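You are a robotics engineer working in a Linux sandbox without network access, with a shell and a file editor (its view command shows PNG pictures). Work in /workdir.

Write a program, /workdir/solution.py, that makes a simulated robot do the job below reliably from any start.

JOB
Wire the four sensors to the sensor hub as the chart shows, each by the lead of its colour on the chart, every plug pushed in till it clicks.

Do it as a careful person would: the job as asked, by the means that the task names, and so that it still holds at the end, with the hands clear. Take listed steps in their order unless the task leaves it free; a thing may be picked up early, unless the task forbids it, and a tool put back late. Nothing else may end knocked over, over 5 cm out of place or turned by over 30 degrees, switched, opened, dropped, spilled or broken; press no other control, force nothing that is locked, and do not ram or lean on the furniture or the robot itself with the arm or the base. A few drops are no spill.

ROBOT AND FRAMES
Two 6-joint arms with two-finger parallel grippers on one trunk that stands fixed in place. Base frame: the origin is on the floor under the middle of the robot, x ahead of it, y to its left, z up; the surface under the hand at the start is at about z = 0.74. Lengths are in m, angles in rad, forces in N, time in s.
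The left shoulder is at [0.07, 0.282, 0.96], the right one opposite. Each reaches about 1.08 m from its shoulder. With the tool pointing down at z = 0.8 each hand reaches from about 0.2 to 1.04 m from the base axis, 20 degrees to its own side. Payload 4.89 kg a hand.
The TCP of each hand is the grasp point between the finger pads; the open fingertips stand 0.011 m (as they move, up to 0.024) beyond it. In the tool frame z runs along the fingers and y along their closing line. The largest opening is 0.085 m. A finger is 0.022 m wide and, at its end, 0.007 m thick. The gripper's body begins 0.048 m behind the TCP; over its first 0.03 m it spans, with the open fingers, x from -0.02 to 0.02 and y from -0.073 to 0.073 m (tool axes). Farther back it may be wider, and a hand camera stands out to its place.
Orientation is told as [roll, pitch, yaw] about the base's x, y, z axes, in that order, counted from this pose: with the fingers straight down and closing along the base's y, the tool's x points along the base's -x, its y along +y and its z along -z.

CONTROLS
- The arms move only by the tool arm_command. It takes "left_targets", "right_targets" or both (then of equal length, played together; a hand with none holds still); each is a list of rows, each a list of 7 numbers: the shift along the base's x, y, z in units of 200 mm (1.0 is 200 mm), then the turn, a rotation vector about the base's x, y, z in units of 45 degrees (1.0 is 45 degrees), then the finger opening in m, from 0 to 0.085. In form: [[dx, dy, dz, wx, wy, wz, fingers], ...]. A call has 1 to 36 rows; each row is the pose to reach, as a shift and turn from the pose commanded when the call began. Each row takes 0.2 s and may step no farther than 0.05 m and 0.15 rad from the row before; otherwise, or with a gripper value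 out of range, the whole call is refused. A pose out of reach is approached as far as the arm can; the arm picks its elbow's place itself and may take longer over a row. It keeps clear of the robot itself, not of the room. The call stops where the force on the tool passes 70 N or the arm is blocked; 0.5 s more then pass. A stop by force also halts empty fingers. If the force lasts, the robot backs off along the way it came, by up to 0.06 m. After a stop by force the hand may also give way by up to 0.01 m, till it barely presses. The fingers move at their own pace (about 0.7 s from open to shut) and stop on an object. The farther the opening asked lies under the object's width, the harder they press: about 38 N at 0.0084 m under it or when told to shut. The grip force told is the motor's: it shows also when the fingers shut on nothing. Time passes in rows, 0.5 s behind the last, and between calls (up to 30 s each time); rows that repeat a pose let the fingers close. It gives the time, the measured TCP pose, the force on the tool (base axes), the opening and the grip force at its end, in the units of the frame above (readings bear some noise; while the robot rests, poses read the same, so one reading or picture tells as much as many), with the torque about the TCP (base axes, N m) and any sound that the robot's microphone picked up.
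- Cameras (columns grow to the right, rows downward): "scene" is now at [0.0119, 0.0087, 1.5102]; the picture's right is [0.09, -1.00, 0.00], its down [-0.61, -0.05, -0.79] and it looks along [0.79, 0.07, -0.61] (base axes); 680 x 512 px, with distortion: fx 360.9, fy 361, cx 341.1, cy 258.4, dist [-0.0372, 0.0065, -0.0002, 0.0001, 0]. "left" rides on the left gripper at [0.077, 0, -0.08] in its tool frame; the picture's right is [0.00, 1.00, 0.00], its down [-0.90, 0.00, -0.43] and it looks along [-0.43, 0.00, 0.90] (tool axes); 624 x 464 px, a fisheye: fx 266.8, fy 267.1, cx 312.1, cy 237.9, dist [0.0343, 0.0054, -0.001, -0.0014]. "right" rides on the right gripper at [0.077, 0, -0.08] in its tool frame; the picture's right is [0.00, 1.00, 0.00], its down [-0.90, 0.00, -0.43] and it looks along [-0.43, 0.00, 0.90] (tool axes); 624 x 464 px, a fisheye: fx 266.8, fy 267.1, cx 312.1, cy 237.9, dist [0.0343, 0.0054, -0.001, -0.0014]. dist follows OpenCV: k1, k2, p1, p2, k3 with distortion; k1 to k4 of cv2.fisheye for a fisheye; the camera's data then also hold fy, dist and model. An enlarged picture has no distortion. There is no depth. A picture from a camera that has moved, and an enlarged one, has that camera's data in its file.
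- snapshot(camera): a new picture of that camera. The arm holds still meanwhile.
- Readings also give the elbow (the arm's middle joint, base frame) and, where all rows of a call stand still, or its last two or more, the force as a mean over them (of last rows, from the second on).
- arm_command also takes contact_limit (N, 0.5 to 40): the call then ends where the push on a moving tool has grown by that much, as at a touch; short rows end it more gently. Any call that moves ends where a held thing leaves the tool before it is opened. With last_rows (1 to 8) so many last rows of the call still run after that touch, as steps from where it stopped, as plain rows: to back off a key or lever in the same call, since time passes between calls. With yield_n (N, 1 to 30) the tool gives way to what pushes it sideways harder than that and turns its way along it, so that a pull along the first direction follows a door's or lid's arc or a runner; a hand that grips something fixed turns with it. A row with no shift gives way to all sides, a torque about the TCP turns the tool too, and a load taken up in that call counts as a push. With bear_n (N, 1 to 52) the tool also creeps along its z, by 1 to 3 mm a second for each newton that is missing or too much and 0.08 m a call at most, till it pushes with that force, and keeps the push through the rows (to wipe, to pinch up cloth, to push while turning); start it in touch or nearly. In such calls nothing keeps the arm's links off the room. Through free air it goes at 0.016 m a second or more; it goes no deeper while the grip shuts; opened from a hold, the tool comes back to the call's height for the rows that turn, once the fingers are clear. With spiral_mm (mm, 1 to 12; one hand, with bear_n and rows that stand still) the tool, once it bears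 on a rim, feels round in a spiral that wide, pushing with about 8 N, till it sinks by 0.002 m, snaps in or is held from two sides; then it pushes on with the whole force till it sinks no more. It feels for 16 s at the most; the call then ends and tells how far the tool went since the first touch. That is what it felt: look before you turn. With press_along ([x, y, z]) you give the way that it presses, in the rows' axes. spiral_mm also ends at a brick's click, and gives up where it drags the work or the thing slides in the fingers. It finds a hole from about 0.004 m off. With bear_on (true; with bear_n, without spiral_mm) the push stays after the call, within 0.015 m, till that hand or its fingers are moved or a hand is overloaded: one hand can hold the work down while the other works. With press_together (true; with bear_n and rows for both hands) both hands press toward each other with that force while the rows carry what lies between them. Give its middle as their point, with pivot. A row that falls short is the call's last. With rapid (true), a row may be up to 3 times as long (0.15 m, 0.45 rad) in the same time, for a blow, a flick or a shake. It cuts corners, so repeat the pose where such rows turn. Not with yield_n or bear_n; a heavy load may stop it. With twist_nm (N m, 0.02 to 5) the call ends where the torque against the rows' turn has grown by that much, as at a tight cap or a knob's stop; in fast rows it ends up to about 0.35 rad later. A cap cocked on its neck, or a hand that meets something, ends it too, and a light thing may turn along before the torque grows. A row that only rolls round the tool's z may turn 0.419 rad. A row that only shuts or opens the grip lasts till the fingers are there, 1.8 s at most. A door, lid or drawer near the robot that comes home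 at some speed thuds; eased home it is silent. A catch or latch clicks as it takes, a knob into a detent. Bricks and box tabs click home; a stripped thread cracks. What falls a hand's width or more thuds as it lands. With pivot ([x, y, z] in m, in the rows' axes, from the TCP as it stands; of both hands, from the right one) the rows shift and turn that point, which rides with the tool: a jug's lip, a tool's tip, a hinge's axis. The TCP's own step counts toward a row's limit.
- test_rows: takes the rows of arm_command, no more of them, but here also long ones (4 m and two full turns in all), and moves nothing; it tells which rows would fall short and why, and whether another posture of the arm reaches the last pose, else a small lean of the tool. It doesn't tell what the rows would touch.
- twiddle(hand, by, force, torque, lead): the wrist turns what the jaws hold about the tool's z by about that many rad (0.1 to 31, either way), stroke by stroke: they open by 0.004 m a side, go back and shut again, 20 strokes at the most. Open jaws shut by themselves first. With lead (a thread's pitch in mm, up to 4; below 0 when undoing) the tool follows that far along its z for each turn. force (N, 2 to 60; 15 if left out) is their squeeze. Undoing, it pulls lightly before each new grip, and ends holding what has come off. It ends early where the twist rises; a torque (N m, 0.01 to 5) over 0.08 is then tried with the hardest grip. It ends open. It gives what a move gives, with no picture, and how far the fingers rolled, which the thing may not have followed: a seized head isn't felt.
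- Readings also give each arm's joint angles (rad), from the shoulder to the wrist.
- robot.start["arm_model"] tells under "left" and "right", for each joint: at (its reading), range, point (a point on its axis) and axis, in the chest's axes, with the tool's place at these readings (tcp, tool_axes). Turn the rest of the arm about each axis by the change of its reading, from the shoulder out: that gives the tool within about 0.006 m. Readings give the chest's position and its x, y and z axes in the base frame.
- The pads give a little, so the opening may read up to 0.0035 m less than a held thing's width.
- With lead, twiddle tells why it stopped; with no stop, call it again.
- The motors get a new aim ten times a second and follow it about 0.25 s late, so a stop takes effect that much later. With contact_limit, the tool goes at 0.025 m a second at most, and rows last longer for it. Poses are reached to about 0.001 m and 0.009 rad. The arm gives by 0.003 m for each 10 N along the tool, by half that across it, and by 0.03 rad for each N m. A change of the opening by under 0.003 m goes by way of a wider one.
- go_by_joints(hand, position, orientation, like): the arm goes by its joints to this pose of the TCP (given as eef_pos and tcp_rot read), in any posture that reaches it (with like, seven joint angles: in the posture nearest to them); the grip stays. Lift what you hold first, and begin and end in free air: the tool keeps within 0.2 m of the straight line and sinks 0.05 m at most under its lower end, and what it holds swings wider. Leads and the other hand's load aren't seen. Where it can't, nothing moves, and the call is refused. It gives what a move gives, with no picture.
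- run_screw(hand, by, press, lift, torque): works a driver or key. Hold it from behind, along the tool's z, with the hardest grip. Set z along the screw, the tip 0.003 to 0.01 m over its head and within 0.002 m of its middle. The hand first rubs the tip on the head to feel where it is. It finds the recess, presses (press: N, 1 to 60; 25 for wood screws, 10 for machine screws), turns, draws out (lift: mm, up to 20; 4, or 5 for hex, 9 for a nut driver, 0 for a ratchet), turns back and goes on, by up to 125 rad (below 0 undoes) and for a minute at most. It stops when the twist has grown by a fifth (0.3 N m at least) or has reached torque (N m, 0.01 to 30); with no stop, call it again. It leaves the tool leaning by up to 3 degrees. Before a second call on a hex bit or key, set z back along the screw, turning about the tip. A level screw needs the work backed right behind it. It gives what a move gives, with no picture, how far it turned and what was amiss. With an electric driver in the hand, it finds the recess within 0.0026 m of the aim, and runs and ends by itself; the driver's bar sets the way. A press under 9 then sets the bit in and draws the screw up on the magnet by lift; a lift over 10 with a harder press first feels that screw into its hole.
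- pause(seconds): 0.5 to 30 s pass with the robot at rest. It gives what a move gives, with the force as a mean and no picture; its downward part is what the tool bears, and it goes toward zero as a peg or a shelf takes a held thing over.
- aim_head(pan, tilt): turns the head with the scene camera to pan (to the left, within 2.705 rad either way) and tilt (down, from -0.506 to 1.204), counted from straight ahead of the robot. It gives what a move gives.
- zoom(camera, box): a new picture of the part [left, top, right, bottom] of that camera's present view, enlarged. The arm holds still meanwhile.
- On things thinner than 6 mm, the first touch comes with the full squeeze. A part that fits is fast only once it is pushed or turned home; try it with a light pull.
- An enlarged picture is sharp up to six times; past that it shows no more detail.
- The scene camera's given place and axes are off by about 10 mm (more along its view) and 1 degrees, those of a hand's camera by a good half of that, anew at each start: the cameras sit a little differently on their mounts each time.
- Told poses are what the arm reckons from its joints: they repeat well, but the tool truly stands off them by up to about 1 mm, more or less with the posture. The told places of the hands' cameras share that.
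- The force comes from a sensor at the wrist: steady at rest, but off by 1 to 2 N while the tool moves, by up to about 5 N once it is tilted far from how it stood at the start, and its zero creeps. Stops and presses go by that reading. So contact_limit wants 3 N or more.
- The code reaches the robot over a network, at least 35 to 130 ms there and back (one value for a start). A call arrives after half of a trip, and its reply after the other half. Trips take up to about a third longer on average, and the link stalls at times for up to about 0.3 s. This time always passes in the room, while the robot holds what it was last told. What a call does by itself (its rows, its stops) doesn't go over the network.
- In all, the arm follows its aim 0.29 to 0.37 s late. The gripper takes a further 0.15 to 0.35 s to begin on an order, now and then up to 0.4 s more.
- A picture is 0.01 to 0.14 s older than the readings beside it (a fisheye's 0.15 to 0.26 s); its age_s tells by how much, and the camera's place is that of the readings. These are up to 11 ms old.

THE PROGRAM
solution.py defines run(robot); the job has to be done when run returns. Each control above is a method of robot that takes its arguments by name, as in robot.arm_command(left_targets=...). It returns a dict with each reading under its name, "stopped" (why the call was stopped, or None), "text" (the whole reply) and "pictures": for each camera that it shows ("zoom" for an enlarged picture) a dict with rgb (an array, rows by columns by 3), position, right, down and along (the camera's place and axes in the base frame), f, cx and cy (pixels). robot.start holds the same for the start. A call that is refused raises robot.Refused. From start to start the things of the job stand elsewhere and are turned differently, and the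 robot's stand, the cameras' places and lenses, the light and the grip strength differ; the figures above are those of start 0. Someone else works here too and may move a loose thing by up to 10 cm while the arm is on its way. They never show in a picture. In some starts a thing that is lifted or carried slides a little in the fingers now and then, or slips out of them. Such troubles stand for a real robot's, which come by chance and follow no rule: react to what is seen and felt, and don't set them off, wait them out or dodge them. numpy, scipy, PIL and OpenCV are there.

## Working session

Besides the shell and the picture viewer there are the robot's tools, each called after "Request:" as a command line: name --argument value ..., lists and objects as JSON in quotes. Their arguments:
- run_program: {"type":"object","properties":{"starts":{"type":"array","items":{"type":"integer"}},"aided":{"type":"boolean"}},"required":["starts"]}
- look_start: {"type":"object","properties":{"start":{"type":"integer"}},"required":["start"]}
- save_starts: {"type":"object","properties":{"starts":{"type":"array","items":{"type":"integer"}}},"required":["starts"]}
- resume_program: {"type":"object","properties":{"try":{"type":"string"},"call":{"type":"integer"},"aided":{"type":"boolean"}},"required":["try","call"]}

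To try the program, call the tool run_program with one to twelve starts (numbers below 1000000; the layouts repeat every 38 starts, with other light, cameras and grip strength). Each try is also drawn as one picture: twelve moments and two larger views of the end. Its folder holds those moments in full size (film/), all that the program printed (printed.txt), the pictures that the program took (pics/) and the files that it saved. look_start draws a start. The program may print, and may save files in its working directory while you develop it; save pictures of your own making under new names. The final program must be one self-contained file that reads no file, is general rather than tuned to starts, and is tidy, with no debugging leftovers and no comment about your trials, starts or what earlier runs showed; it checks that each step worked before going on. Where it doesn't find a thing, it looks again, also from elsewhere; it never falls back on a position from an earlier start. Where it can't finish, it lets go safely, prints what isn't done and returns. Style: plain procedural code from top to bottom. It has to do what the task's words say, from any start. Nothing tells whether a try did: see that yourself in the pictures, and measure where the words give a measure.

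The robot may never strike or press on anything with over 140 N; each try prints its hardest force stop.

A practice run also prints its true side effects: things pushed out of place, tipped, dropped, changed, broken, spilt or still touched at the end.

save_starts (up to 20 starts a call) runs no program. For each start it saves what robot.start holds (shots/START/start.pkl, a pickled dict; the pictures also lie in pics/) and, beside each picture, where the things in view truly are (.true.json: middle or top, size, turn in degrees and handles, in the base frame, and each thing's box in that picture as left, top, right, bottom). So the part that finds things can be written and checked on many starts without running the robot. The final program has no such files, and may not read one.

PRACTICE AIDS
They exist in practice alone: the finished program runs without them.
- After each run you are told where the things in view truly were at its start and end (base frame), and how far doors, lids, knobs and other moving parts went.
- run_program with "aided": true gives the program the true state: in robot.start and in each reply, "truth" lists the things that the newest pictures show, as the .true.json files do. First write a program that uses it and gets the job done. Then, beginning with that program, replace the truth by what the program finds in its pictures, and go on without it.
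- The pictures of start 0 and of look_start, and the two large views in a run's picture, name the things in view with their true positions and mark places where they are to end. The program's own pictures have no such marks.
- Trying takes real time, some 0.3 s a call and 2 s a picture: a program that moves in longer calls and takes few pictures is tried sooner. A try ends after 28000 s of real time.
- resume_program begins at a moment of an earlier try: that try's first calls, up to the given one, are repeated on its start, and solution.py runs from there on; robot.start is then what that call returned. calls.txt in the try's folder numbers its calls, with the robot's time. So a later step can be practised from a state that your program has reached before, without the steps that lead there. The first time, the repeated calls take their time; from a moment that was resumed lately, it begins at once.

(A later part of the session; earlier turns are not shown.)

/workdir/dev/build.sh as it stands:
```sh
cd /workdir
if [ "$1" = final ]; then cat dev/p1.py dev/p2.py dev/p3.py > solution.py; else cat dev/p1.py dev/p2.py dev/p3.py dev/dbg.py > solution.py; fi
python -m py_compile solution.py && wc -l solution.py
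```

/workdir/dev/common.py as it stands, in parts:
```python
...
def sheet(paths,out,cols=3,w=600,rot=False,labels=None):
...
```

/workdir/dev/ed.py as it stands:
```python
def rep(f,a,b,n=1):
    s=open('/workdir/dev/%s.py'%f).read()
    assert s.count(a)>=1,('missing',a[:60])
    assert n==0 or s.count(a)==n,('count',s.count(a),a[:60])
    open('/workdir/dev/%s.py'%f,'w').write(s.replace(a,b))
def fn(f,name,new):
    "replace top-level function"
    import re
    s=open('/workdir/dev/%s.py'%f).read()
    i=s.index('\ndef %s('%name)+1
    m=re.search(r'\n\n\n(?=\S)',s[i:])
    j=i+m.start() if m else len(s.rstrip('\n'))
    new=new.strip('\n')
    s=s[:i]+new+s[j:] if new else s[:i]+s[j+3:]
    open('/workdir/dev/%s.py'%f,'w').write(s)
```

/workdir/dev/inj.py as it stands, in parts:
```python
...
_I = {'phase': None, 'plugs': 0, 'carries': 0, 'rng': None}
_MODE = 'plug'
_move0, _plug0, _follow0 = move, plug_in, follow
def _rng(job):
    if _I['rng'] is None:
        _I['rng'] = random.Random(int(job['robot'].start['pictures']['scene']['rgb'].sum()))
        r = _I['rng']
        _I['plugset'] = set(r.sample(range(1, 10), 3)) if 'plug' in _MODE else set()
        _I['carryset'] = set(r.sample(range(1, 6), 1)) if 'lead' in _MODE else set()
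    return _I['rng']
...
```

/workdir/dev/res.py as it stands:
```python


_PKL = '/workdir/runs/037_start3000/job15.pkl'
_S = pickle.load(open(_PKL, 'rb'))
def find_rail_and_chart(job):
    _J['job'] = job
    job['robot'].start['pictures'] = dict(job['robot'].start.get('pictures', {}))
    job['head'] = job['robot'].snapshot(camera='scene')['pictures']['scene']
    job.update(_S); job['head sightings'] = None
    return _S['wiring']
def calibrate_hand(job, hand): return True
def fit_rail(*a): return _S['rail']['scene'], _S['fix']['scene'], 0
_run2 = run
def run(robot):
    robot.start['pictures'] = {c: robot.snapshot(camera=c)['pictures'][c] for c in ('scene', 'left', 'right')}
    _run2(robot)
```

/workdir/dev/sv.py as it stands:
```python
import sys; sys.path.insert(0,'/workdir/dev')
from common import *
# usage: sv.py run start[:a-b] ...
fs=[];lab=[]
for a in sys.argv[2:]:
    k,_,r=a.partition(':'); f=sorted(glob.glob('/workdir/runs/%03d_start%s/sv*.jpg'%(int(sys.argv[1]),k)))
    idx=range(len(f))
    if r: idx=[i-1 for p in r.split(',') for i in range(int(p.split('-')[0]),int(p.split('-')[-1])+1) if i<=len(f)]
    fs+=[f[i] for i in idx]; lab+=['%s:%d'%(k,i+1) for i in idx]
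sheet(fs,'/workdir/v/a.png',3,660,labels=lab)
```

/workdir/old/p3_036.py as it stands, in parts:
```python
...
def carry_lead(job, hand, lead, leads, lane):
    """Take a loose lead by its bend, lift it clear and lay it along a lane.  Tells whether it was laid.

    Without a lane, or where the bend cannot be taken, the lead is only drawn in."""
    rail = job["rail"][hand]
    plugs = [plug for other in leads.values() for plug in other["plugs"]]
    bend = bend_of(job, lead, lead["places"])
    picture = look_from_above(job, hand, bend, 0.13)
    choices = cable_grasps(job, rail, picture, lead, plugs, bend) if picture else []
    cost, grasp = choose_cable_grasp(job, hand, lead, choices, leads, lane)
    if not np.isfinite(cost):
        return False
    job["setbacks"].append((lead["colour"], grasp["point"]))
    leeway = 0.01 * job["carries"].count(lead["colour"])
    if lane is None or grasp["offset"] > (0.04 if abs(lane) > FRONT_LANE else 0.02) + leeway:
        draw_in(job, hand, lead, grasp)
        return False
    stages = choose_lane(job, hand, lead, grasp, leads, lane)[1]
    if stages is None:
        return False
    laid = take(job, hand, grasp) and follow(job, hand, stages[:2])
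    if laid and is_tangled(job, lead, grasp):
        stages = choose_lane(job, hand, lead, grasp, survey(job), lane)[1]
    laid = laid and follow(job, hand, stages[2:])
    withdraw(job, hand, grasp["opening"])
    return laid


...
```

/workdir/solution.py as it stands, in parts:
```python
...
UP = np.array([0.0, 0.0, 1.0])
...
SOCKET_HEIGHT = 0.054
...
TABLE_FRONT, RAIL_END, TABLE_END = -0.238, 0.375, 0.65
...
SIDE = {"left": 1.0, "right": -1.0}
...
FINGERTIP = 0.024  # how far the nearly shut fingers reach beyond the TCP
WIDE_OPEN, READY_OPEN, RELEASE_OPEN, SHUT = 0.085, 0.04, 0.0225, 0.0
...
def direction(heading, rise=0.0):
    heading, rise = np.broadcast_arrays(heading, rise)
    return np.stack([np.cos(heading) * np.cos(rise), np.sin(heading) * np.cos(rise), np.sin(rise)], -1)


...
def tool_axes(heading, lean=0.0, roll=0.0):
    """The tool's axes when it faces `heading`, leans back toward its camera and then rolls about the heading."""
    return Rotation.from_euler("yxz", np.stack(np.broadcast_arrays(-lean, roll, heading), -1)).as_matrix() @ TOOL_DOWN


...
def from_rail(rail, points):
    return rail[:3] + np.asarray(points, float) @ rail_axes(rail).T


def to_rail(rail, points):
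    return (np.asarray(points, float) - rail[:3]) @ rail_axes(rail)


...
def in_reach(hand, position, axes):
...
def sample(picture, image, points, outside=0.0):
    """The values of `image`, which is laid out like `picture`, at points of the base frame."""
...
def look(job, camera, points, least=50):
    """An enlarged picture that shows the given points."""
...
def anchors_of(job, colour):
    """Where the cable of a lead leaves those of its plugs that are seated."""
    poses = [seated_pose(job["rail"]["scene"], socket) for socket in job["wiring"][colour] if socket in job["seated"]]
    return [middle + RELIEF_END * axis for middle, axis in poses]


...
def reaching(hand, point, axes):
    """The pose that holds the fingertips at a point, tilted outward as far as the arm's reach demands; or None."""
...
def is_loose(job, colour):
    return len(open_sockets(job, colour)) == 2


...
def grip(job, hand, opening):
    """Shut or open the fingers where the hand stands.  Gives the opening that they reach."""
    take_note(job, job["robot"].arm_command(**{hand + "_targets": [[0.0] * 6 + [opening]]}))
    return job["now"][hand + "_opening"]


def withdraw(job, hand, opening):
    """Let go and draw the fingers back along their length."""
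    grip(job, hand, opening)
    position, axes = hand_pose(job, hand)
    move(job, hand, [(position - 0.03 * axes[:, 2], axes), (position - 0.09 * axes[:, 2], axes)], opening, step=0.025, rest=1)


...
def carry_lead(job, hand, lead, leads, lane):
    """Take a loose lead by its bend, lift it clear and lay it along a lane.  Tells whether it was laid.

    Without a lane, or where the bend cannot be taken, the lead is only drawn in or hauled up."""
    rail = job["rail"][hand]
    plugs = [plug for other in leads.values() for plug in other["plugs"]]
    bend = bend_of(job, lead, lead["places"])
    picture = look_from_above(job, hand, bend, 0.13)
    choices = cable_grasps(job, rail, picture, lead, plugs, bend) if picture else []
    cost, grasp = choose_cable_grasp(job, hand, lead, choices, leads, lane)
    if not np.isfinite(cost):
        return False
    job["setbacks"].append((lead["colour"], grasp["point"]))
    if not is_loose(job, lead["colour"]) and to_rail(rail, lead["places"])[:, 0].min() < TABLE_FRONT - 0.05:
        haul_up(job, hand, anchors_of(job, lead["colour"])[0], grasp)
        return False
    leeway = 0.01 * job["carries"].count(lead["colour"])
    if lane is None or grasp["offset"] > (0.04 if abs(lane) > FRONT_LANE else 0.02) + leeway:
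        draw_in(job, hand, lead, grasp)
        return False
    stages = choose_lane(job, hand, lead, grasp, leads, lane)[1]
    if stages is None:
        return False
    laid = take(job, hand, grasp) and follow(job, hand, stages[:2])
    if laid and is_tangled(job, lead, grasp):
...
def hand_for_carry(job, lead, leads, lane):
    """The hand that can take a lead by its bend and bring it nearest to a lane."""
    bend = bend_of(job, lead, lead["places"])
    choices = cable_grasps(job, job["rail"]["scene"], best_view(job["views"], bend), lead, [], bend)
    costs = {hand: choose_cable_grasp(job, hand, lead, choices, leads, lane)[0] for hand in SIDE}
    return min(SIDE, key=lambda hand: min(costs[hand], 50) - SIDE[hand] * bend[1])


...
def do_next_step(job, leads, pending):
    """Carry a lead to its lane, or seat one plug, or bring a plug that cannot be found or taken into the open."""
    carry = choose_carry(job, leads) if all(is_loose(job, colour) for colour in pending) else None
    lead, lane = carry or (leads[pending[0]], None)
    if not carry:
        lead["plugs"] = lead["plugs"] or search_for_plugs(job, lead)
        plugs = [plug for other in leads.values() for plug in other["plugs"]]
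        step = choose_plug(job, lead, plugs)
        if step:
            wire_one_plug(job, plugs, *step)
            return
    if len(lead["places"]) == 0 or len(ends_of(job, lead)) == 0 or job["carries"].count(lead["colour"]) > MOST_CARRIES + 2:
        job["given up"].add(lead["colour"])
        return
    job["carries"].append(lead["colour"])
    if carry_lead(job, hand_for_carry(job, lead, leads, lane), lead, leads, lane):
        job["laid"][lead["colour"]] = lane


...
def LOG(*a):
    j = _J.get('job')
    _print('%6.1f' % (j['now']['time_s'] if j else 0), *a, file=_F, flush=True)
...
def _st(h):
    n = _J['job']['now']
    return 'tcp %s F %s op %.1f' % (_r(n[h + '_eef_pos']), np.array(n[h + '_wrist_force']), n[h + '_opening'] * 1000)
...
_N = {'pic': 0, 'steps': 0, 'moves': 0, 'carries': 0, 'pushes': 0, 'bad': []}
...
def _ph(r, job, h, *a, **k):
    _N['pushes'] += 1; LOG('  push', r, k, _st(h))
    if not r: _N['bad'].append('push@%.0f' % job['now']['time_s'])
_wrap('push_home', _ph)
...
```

View /workdir/v/a.png

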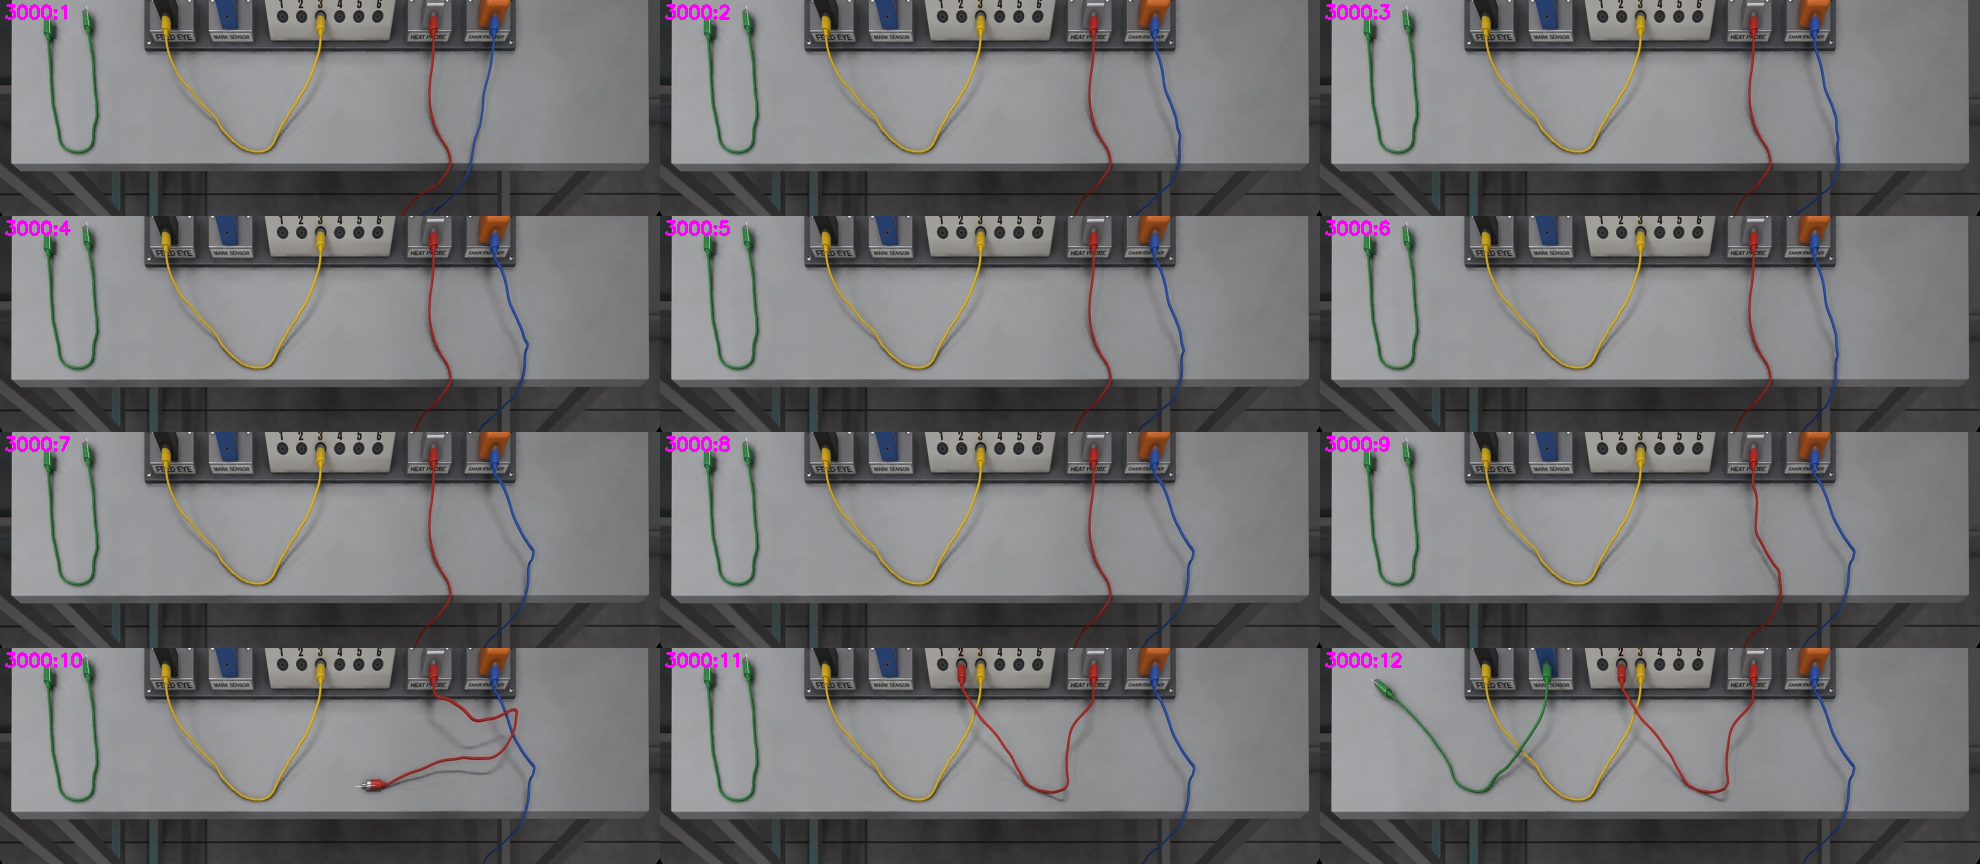

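```bash
cd /workdir && cat > dev/res2.py <<'E'

MOST_STEPS = 2
_m1 = move
_k = [0]
def move(job, hand, path, opening, step=0.045, **k):
    if k.get('smooth') and step == 0.012:
        for p in path:
            r = _m1(job, hand, [p], opening, step=step, **k)
            rail = job['rail']['scene']
            pic = look(job, 'scene', from_rail(rail, [[x, y, z] for x in (-0.3, 0.05) for y in (-0.6, -0.05) for z in (-0.15, 0.25)]))
            _k[0] += 1; cv2.imwrite('hu%02d.jpg' % _k[0], pic['rgb'][..., ::-1]); LOG('  at', _st(hand))
        return r
    return _m1(job, hand, path, opening, step=step, **k)
E
sh dev/build.sh; cat dev/res.py dev/res2.py >> solution.py
```

```text
1559 solution.py
```

Request:
resume_program --try "037_start3000" --call 271

```text
start 3000: the program ran to its end; ended at 715 s after 60 calls; force stops 0; side effects: none; picture: runs/039_start3000/film.png
truly, at the start (base frame, m): yellow lead middle [0.63, -0.266, 0.743]; yellow plug middle [0.604, -0.112, 0.748], turned 20.0 degrees; yellow plug middle [0.651, -0.128, 0.748], turned 1.0 degrees; green lead middle [0.656, 0.125, 0.743]; green plug middle [0.614, -0.025, 0.748], turned 172.0 degrees; green plug middle [0.661, -0.015, 0.748], turned 172.0 degrees; red lead middle [0.77, -0.264, 0.743]; red plug middle [0.741, -0.127, 0.748], turned -156.0 degrees; red plug middle [0.766, -0.116, 0.748], turned 18.0 degrees; blue lead middle [0.763, 0.28, 0.743]; blue plug middle [0.742, 0.126, 0.748], turned -180.0 degrees; blue plug middle [0.788, 0.142, 0.748], turned 0.0 degrees
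truly, at the end (base frame, m): yellow lead middle [0.675, 0.161, 0.767]; yellow plug middle [0.8, 0.31, 0.794], turned -109.0 degrees; yellow plug middle [0.799, 0.018, 0.794], turned 104.0 degrees; green lead middle [0.705, 0.518, 0.743]; green plug middle [0.857, 0.488, 0.748], turned -84.0 degrees; green plug middle [0.843, 0.566, 0.748], turned 89.0 degrees; red lead middle [0.613, -0.213, 0.686]; red plug middle [0.799, -0.195, 0.793], turned -120.0 degrees; red plug middle [0.572, -0.211, 0.465], turned 74.0 degrees; blue lead middle [0.615, -0.363, 0.685]; blue plug middle [0.799, -0.311, 0.792], turned -102.0 degrees; blue plug middle [0.576, -0.37, 0.45], turned 111.0 degrees
seated 4 steps 1 carries 2 moves 0 pushes 0 t 715 search0 haul carry@675 search0 take@709 haul carry@713
```

```bash
cd /workdir && grep -e ' at ' -e take runs/039_start3000/log.txt | cut -c1-150 | head -20; python - <<'E'
import sys; sys.path.insert(0,'/workdir/dev')
from common import *
sheet(sorted(glob.glob('/workdir/runs/039_start3000/hu*.jpg'))[:8],'/workdir/v/a.png',4,480)
E
```

```text
 643.4  take True short 2.8 tcp [-233.1 -286.9  -28.6] F [-0.1 -0.8  0.6] op 3.6
 648.0   at tcp [-192.7 -309.6   86.8] F [-1.1 -0.7 -0.8] op 3.6
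 651.9   at tcp [-144.1 -310.1  152.9] F [-0.3 -0.7 -0.9] op 3.6
 655.8   at tcp [ -67.3 -309.9  186.6] F [ 0.1  0.  -1.7] op 3.6
 659.4   at tcp [ -11.1 -310.   186.3] F [-0.5 -0.6 -1.5] op 3.6
 663.7   at tcp [ -76.  -392.7  162.1] F [-0.1  0.   0. ] op 3.6
 667.6   at tcp [-100.4 -443.2  102.1] F [-0.5 -0.3  0.6] op 3.6
 672.0   at tcp [-109.  -461.     5.3] F [-0.3 -0.4  0.3] op 3.6
 709.4  take False short 7.0 tcp [-232.  -390.3  -24.4] F [0.2 0.  0.6] op 0.0
```

View /workdir/v/a.png

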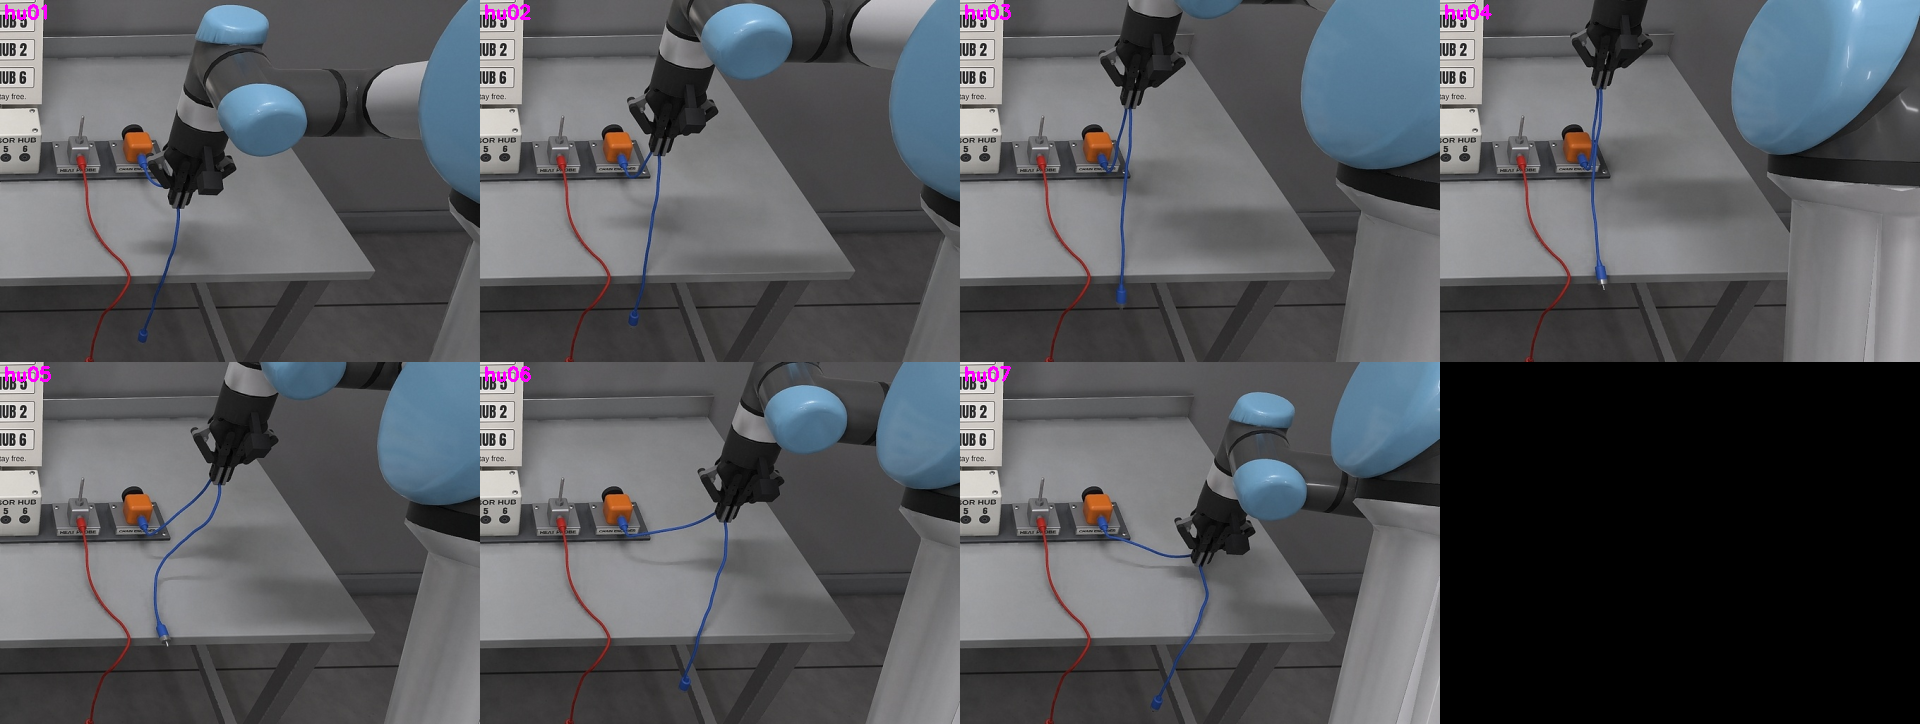

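```bash
cd /workdir && python - <<'E'
import sys; sys.path.insert(0,'dev')
from ed import *
fn('p3','haul_up','''
def hangs_off(job, lead):
    """Whether the free end of a half-wired lead has gone over the table's front edge."""
    nearest = to_rail(job["rail"]["scene"], lead["places"])[:, 0].min(initial=0.0)
    return not lead["plugs"] and not is_loose(job, lead["colour"]) and nearest < TABLE_FRONT - 0.05


def haul_up(job, lead):
    """Take a half-wired lead where it hangs off the table, swing it up over its socket and lay it down to one side."""
    rail, anchor = job["rail"]["scene"], anchors_of(job, lead["colour"])[0]
    x, y, _ = to_rail(rail, lead["places"]).T
    edge = from_rail(rail, [TABLE_FRONT, y[np.argmin(np.abs(x - TABLE_FRONT))], -SOCKET_HEIGHT])
    axes = tool_axes(rail[3], 0.9)
    position = edge - 0.01 * direction(rail[3]) - 0.05 * UP - FINGERTIP * axes[:, 2]
    hover = position - 0.04 * direction(rail[3]) + 0.1 * UP
    hand = max(SIDE, key=lambda hand: in_reach(hand, position, axes) + in_reach(hand, hover, axes) + SIDE[hand] * edge[1])
    turns = np.sign(to_rail(rail, anchor)[1]) * np.array([0.0, 0.0, 0.6, 1.1, 1.2, 1.2])
    arc = direction(rail[3] + np.pi - turns, [0.3, 0.8, 1.35, 0.9, 0.4, -0.1]) * (np.linalg.norm(edge - anchor) + 0.02)
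    way = [reaching(hand, anchor + offset, tool_axes(rail[3], lean)) for offset, lean in zip(arc, (0.7, 0.4, 0, 0, 0, 0))]
    if not all(way):
        return
    if (move(job, hand, [(hover, axes), (position - 0.03 * direction(rail[3]), axes)], READY_OPEN, step=0.025, rest=1)
            and move(job, hand, [(position, axes)], READY_OPEN, step=0.004, contact_limit=5.0)
            and 0.001 < grip(job, hand, SHUT) < 0.006):
        move(job, hand, [(position + 0.06 * UP, axes), *way], SHUT, step=0.012, smooth=True)
    withdraw(job, hand, RELEASE_OPEN)
''')
rep('p3','''    if not is_loose(job, lead["colour"]) and to_rail(rail, lead["places"])[:, 0].min() < TABLE_FRONT - 0.05:
        haul_up(job, hand, anchors_of(job, lead["colour"])[0], grasp)
        return False
''','')
rep('p3','the lead is only drawn in or hauled up."""','the lead is only drawn in."""')
rep('p3','''    if not carry:
        lead["plugs"]''','''    if not carry and not hangs_off(job, lead):
        lead["plugs"]''')
rep('p3','''    if carry_lead(job, hand_for_carry(job, lead, leads, lane), lead, leads, lane):''','''    if hangs_off(job, lead):
        haul_up(job, lead)
    elif carry_lead(job, hand_for_carry(job, lead, leads, lane), lead, leads, lane):''')
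E
sed -i 's/^MOST_STEPS = 2/MOST_STEPS = 5/' dev/res2.py; sh dev/build.sh; cat dev/res.py dev/res2.py >> solution.py
```

```text
1573 solution.py
```

Request:
resume_program --try "037_start3000" --call 271

```text
start 3000: the program ran to its end; ended at 745 s after 71 calls; force stops 0; side effects: none; picture: runs/040_start3000/film.png
truly, at the start (base frame, m): yellow lead middle [0.63, -0.266, 0.743]; yellow plug middle [0.604, -0.112, 0.748], turned 20.0 degrees; yellow plug middle [0.651, -0.128, 0.748], turned 1.0 degrees; green lead middle [0.656, 0.125, 0.743]; green plug middle [0.614, -0.025, 0.748], turned 172.0 degrees; green plug middle [0.661, -0.015, 0.748], turned 172.0 degrees; red lead middle [0.77, -0.264, 0.743]; red plug middle [0.741, -0.127, 0.748], turned -156.0 degrees; red plug middle [0.766, -0.116, 0.748], turned 18.0 degrees; blue lead middle [0.763, 0.28, 0.743]; blue plug middle [0.742, 0.126, 0.748], turned -180.0 degrees; blue plug middle [0.788, 0.142, 0.748], turned 0.0 degrees
truly, at the end (base frame, m): yellow lead middle [0.675, 0.161, 0.767]; yellow plug middle [0.8, 0.31, 0.794], turned -109.0 degrees; yellow plug middle [0.799, 0.018, 0.794], turned 104.0 degrees; green lead middle [0.705, 0.518, 0.743]; green plug middle [0.857, 0.488, 0.748], turned -84.0 degrees; green plug middle [0.843, 0.566, 0.748], turned 89.0 degrees; red lead middle [0.616, -0.212, 0.685]; red plug middle [0.799, -0.195, 0.793], turned -105.0 degrees; red plug middle [0.578, -0.21, 0.466], turned 68.0 degrees; blue lead middle [0.687, -0.197, 0.77]; blue plug middle [0.797, -0.31, 0.793], turned -95.0 degrees; blue plug middle [0.799, -0.091, 0.794], turned 88.0 degrees
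seated 5 steps 4 carries 0 moves 0 pushes 1 t 745 reach@628 move@628 haul haul haul haul
```

```bash
cd /workdir && grep -v -e ' under ' -e 'fit q' -e ' lane ' runs/040_start3000/log.txt | cut -c1-150 | head -50; python - <<'E'
import sys; sys.path.insert(0,'/workdir/dev')
from common import *
f=sorted(glob.glob('/workdir/runs/040_start3000/hu*.jpg'))
sheet(f[:7]+['/workdir/runs/040_start3000/sv02.jpg'],'/workdir/v/a.png',4,420)
E
```

```text
 610.6 SURVEY 1 seated 4 | green [ 24. 569. -46.] h0 r0; green [ 38. 489. -46.] h7 r0
 625.0   at tcp [-266.9 -286.5  -29.7] F [-0.3 -1.5  0.4] op 2.8
 628.3    REACH  can: row 12 (row 12: joint 4 at its end (1 is at the shoulder); short by 0.008 m and 0.052 rad)
right joints allow a tu
 628.3   at tcp [-273.6 -303.1   48.7] F [ 1.8 -2.3  0.9] op 2.8
 633.5   at tcp [-206.  -310.1  182.1] F [ 2.  -0.5 -2.9] op 2.8
 638.4   at tcp [ -80.8 -338.4  244. ] F [ 0.5  0.2 -5.7] op 2.8
 642.9   at tcp [-104.  -435.8  199.8] F [ 0.1  0.3 -1.4] op 2.8
 647.5   at tcp [-115.2 -504.8  110.8] F [-0.1  0.3  0. ] op 2.8
 652.0   at tcp [-120.6 -520.2   -0.8] F [-0.3 -0.4  0.2] op 2.8
 658.0 SURVEY 2 seated 4 | green [ 23. 569. -46.] h0 r0; green [ 38. 489. -46.] h7 r0; blue [-148. -597.  -46.] h-95 r0
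 658.0  choose ('blue [-148. -597.  -46.] h-95 r0', 'right', 'hub 6')
 663.0  close ('blue [-150. -596.  -48.] h-96 r1', 'PROPER c0.00 t0 w28 lean12 roll0 h-96')
 672.9  take True short 3.1 tcp [-149.3 -591.4  -26.6] F [-0.4 -0.5  0. ] op 15.6
 680.5   held [-0.   0.  21.7] lean 11.6 -> [-0.4 -1.6 21. ] lean 8.8
 680.5   ring [-0.  -0.2  0. ]
 684.7    heard snap
 684.7   push True {'search': False} tcp [-21.4 -89.4  19.9] F [-19.9  -3.6   2.6] op 15.6
 684.7  plug_in True tcp [-21.4 -89.4  19.9] F [-19.9  -3.6   2.6] op 15.6
 692.6 SURVEY 3 seated 5 | green [ 23. 569. -46.] h0 r0; green [ 38. 490. -46.] h7 r0
 710.3 SURVEY 4 seated 5 | green [ 24. 569. -46.] h0 r0; green [ 38. 489. -46.] h7 r0
 727.4 SURVEY 5 seated 5 | green [ 24. 569. -46.] h0 r0; green [ 38. 489. -46.] h7 r0
 745.1 Not done: the red lead is not plugged into hub 2.
 745.1 Not done: the green lead is not plugged into hub 5.
 745.1 Not done: the green lead is not plugged into mark sensor.
```

View /workdir/v/a.png

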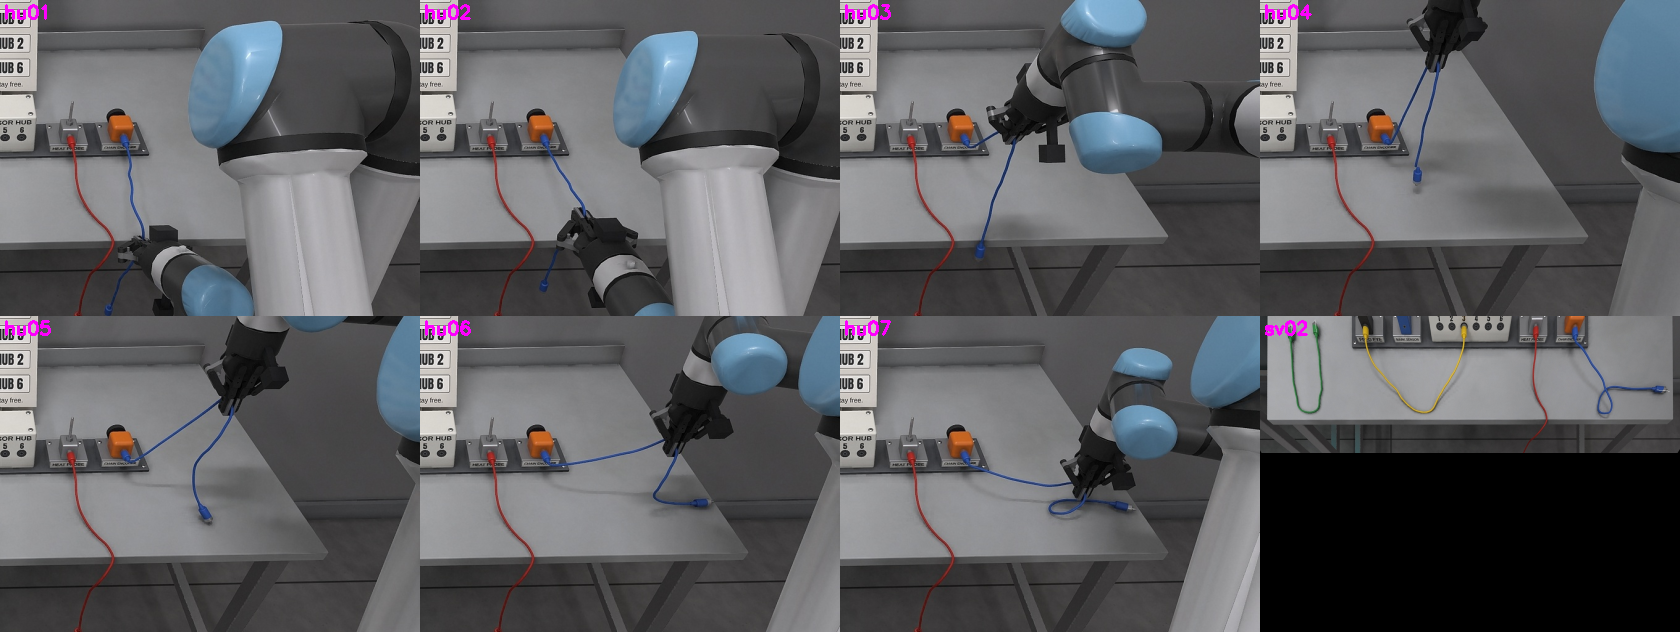

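```bash
cd /workdir && python - <<'E'
import sys; sys.path.insert(0,'dev')
from ed import *
rep('p3','direction(rail[3] + np.pi - turns, [0.3, 0.8, 1.35, 0.9, 0.4, -0.1]) * (np.linalg.norm(edge - anchor) + 0.02)','direction(rail[3] + np.pi + turns, [0.3, 0.8, 1.35, 0.9, 0.4, -0.1]) * np.linalg.norm(edge - anchor)')
rep('p3','(0.7, 0.4, 0, 0, 0, 0)','(0.5, 0.3, 0, 0, 0, 0)')
rep('p3','axes)], READY_OPEN, step=0.025, rest=1)\n            and move(job, hand, [(position, axes)], READY_OPEN,','axes)], WIDE_OPEN, step=0.025, rest=1)\n            and move(job, hand, [(position, axes)], WIDE_OPEN,')
E
sh dev/build.sh; cat dev/res.py >> solution.py
```

```text
1573 solution.py
```

Request:
resume_program --try "037_start3000" --call 271

```text
start 3000: the program ran to its end; ended at 961 s after 169 calls; force stops 0; side effects: none; picture: runs/041_start3000/film.png
truly, at the start (base frame, m): yellow lead middle [0.63, -0.266, 0.743]; yellow plug middle [0.604, -0.112, 0.748], turned 20.0 degrees; yellow plug middle [0.651, -0.128, 0.748], turned 1.0 degrees; green lead middle [0.656, 0.125, 0.743]; green plug middle [0.614, -0.025, 0.748], turned 172.0 degrees; green plug middle [0.661, -0.015, 0.748], turned 172.0 degrees; red lead middle [0.77, -0.264, 0.743]; red plug middle [0.741, -0.127, 0.748], turned -156.0 degrees; red plug middle [0.766, -0.116, 0.748], turned 18.0 degrees; blue lead middle [0.763, 0.28, 0.743]; blue plug middle [0.742, 0.126, 0.748], turned -180.0 degrees; blue plug middle [0.788, 0.142, 0.748], turned 0.0 degrees
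truly, at the end (base frame, m): yellow lead middle [0.676, 0.162, 0.765]; yellow plug middle [0.8, 0.31, 0.793], turned -99.0 degrees; yellow plug middle [0.8, 0.018, 0.794], turned 99.0 degrees; green lead middle [0.689, 0.068, 0.771]; green plug middle [0.799, 0.195, 0.794], turned -22.0 degrees; green plug middle [0.799, -0.054, 0.794], turned 69.0 degrees; red lead middle [0.723, -0.058, 0.777]; red plug middle [0.8, -0.195, 0.793], turned -90.0 degrees; red plug middle [0.799, 0.054, 0.794], turned 81.0 degrees; blue lead middle [0.761, -0.17, 0.78]; blue plug middle [0.8, -0.31, 0.793], turned -90.0 degrees; blue plug middle [0.799, -0.09, 0.794], turned -82.0 degrees
seated 8 steps 12 carries 0 moves 1 pushes 9 t 960 haul haul push@871 again push@892 again push@912 again push@932 again push@953 again
```

```bash
cd /workdir && grep -v -e ' under ' -e 'fit q' -e ' lane ' -e held -e ring -e plug_in runs/041_start3000/log.txt | cut -c1-150 | head -50; python dev/sv.py 41 3000:1-6
```

```text
 610.6 SURVEY 1 seated 4 | green [ 24. 569. -46.] h0 r0; green [ 38. 489. -46.] h7 r0
 648.3 SURVEY 2 seated 4 | green [ 24. 569. -46.] h0 r0; green [ 38. 489. -46.] h7 r0; blue [-226. -301.  -46.] h-145 r0
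 648.3  choose ('blue [-226. -301.  -46.] h-145 r0', 'right', 'hub 6')
 653.2  close ('blue [-228. -300.  -48.] h-144 r2', 'PROPER c0.00 t0 w28 lean13 roll0 h-144')
 665.2  take True short 3.2 tcp [-223.6 -297.3  -26.4] F [-0.3 -0.2 -0.5] op 16.0
 678.2    heard snap
 678.2   push True {'search': False} tcp [-23.4 -89.   19.4] F [-20.7  -2.5   5.1] op 16.0
 685.7 SURVEY 3 seated 5 | green [ 23. 568. -46.] h0 r0; green [ 37. 489. -46.] h7 r0
 724.0 SURVEY 4 seated 5 | red [ -46. -210.  -46.] h-40 r0; green [ 24. 569. -46.] h0 r0; green [ 38. 489. -46.] h7 r0
 724.0  choose ('red [ -46. -210.  -46.] h-40 r0', 'right', 'hub 2')
 729.5  close ('red [ -47. -210.  -48.] h-39 r0', 'move c4.92 t-109 w14 lean-0 roll0 h-16')
 738.0  take True short 2.8 tcp [-145.5 -164.3  -28.6] F [-0.3 -0.9  0.7] op 2.8
 754.2  laid at [-178.  -354.3  -31.4]
 756.9 SURVEY 5 seated 5 | red [-141. -303.  -46.] h-70 r0; green [ 23. 569. -46.] h0 r0; green [ 38. 490. -46.] h7 r0
 756.9  choose ('red [-141. -303.  -46.] h-70 r0', 'right', 'hub 2')
 762.1  close ('red [-142. -303.  -48.] h-71 r-1', 'PROPER c0.00 t0 w28 lean11 roll0 h-71')
 771.1  take True short 3.4 tcp [-144.1 -298.6  -26.4] F [ 0.6 -0.5  0.3] op 16.0
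 781.7    heard snap
 781.7   push True {'search': False} tcp [-20.8  54.6  20.2] F [-19.6  -4.    1.4] op 16.0
 789.7 SURVEY 6 seated 6 | green [ 24. 569. -46.] h0 r0; green [ 38. 489. -46.] h7 r0
 789.7  choose ('green [ 38. 489. -46.] h7 r0', 'left', 'mark sensor')
 796.0  close ('green [ 38. 489. -46.] h6 r1', 'PROPER c0.26 t0 w28 lean13 roll0 h6')
 803.7  take True short 1.1 tcp [ 34.  488.4 -25.6] F [-1.   0.7  1.3] op 15.2
 814.1    heard snap
 814.1   push True {'search': False} tcp [-22.7 194.2  21.3] F [-11.3   1.7   3.2] op 15.2
 821.2 SURVEY 7 seated 7 | green [  1. 534. -46.] h50 r0
 821.2  choose ('green [  1. 534. -46.] h50 r0', 'left', 'hub 5')
 826.5  close ('green [  1. 534. -46.] h49 r1', 'PROPER c0.21 t0 w28 lean12 roll0 h49')
 834.7  take True short 1.3 tcp [ -2.4 530.3 -25.6] F [-1.1  1.   1. ] op 15.6
 847.9    heard snap
 847.9   push True {'search': False} tcp [-22.3 -54.8  20.7] F [-11.2   2.    2.4] op 15.6
 856.2 SURVEY 8 seated 8 | 
 871.2   push False {'search': False} tcp [-24.6  17.7  19.2] F [-23.6   1.4   3.2] op 15.6
 874.9  pressed again hub 3
 879.0 SURVEY 9 seated 8 | 
 891.8   push False {'search': False} tcp [-23.7 309.4  18.8] F [-23.4   0.4   5.9] op 15.2
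 895.9  pressed again feed eye
 898.8 SURVEY 10 seated 8 | 
 912.1   push False {'search': False} tcp [ -23.2 -194.4   16.3] F [-21.9   0.5   4.6] op 15.2
 915.8  pressed again heat probe
 919.1 SURVEY 11 seated 8 | 
 931.8   push False {'search': False} tcp [ -22.7 -309.3   16. ] F [-21.8   2.1   4.2] op 15.6
 935.5  pressed again chain encoder
 938.4 SURVEY 12 seated 8 | 
 953.0   push False {'search': False} tcp [-23.  -89.3  16.6] F [-21.8   0.    3.8] op 16.0
 956.5  pressed again hub 6
 960.2 SURVEY 13 seated 8 | 
```

View /workdir/v/a.png

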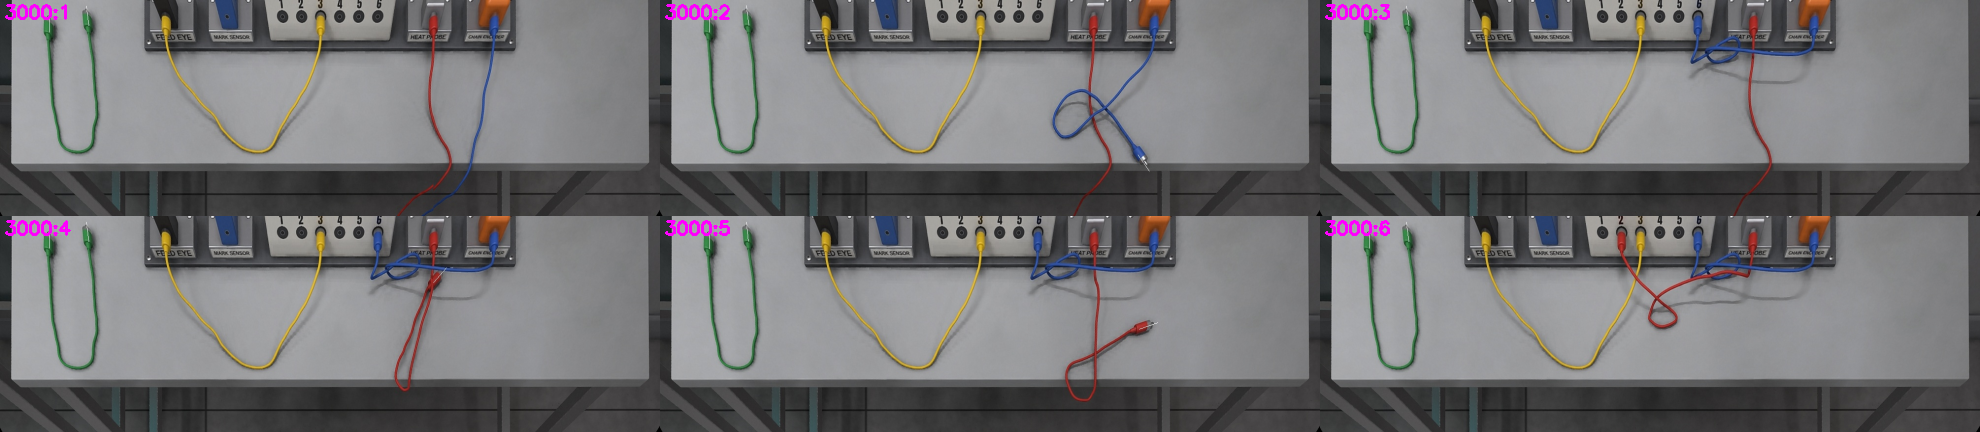

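```bash
cd /workdir && python - <<'E'
import sys; sys.path.insert(0,'dev')
from ed import *
rep('p3','nearest < TABLE_FRONT - 0.05','nearest < TABLE_FRONT - 0.07')
rep('inj',"_MODE = 'plug'","_MODE = 'plug lead'")
rep('inj',"r.sample(range(1, 10), 3)","r.sample(range(1, 9), 2)")
rep('dbg',"""    _N['pushes'] += 1; LOG('  push', r, k, _st(h))
    if not r: _N['bad']""","""    _N['pushes'] += 1; LOG('  push', r, k, _st(h))
    if not r and len(job['seated']) < 8: _N['bad']""")
E
sh dev/build.sh; cat dev/inj.py >> solution.py; python -m py_compile solution.py
```

```text
1573 solution.py
```

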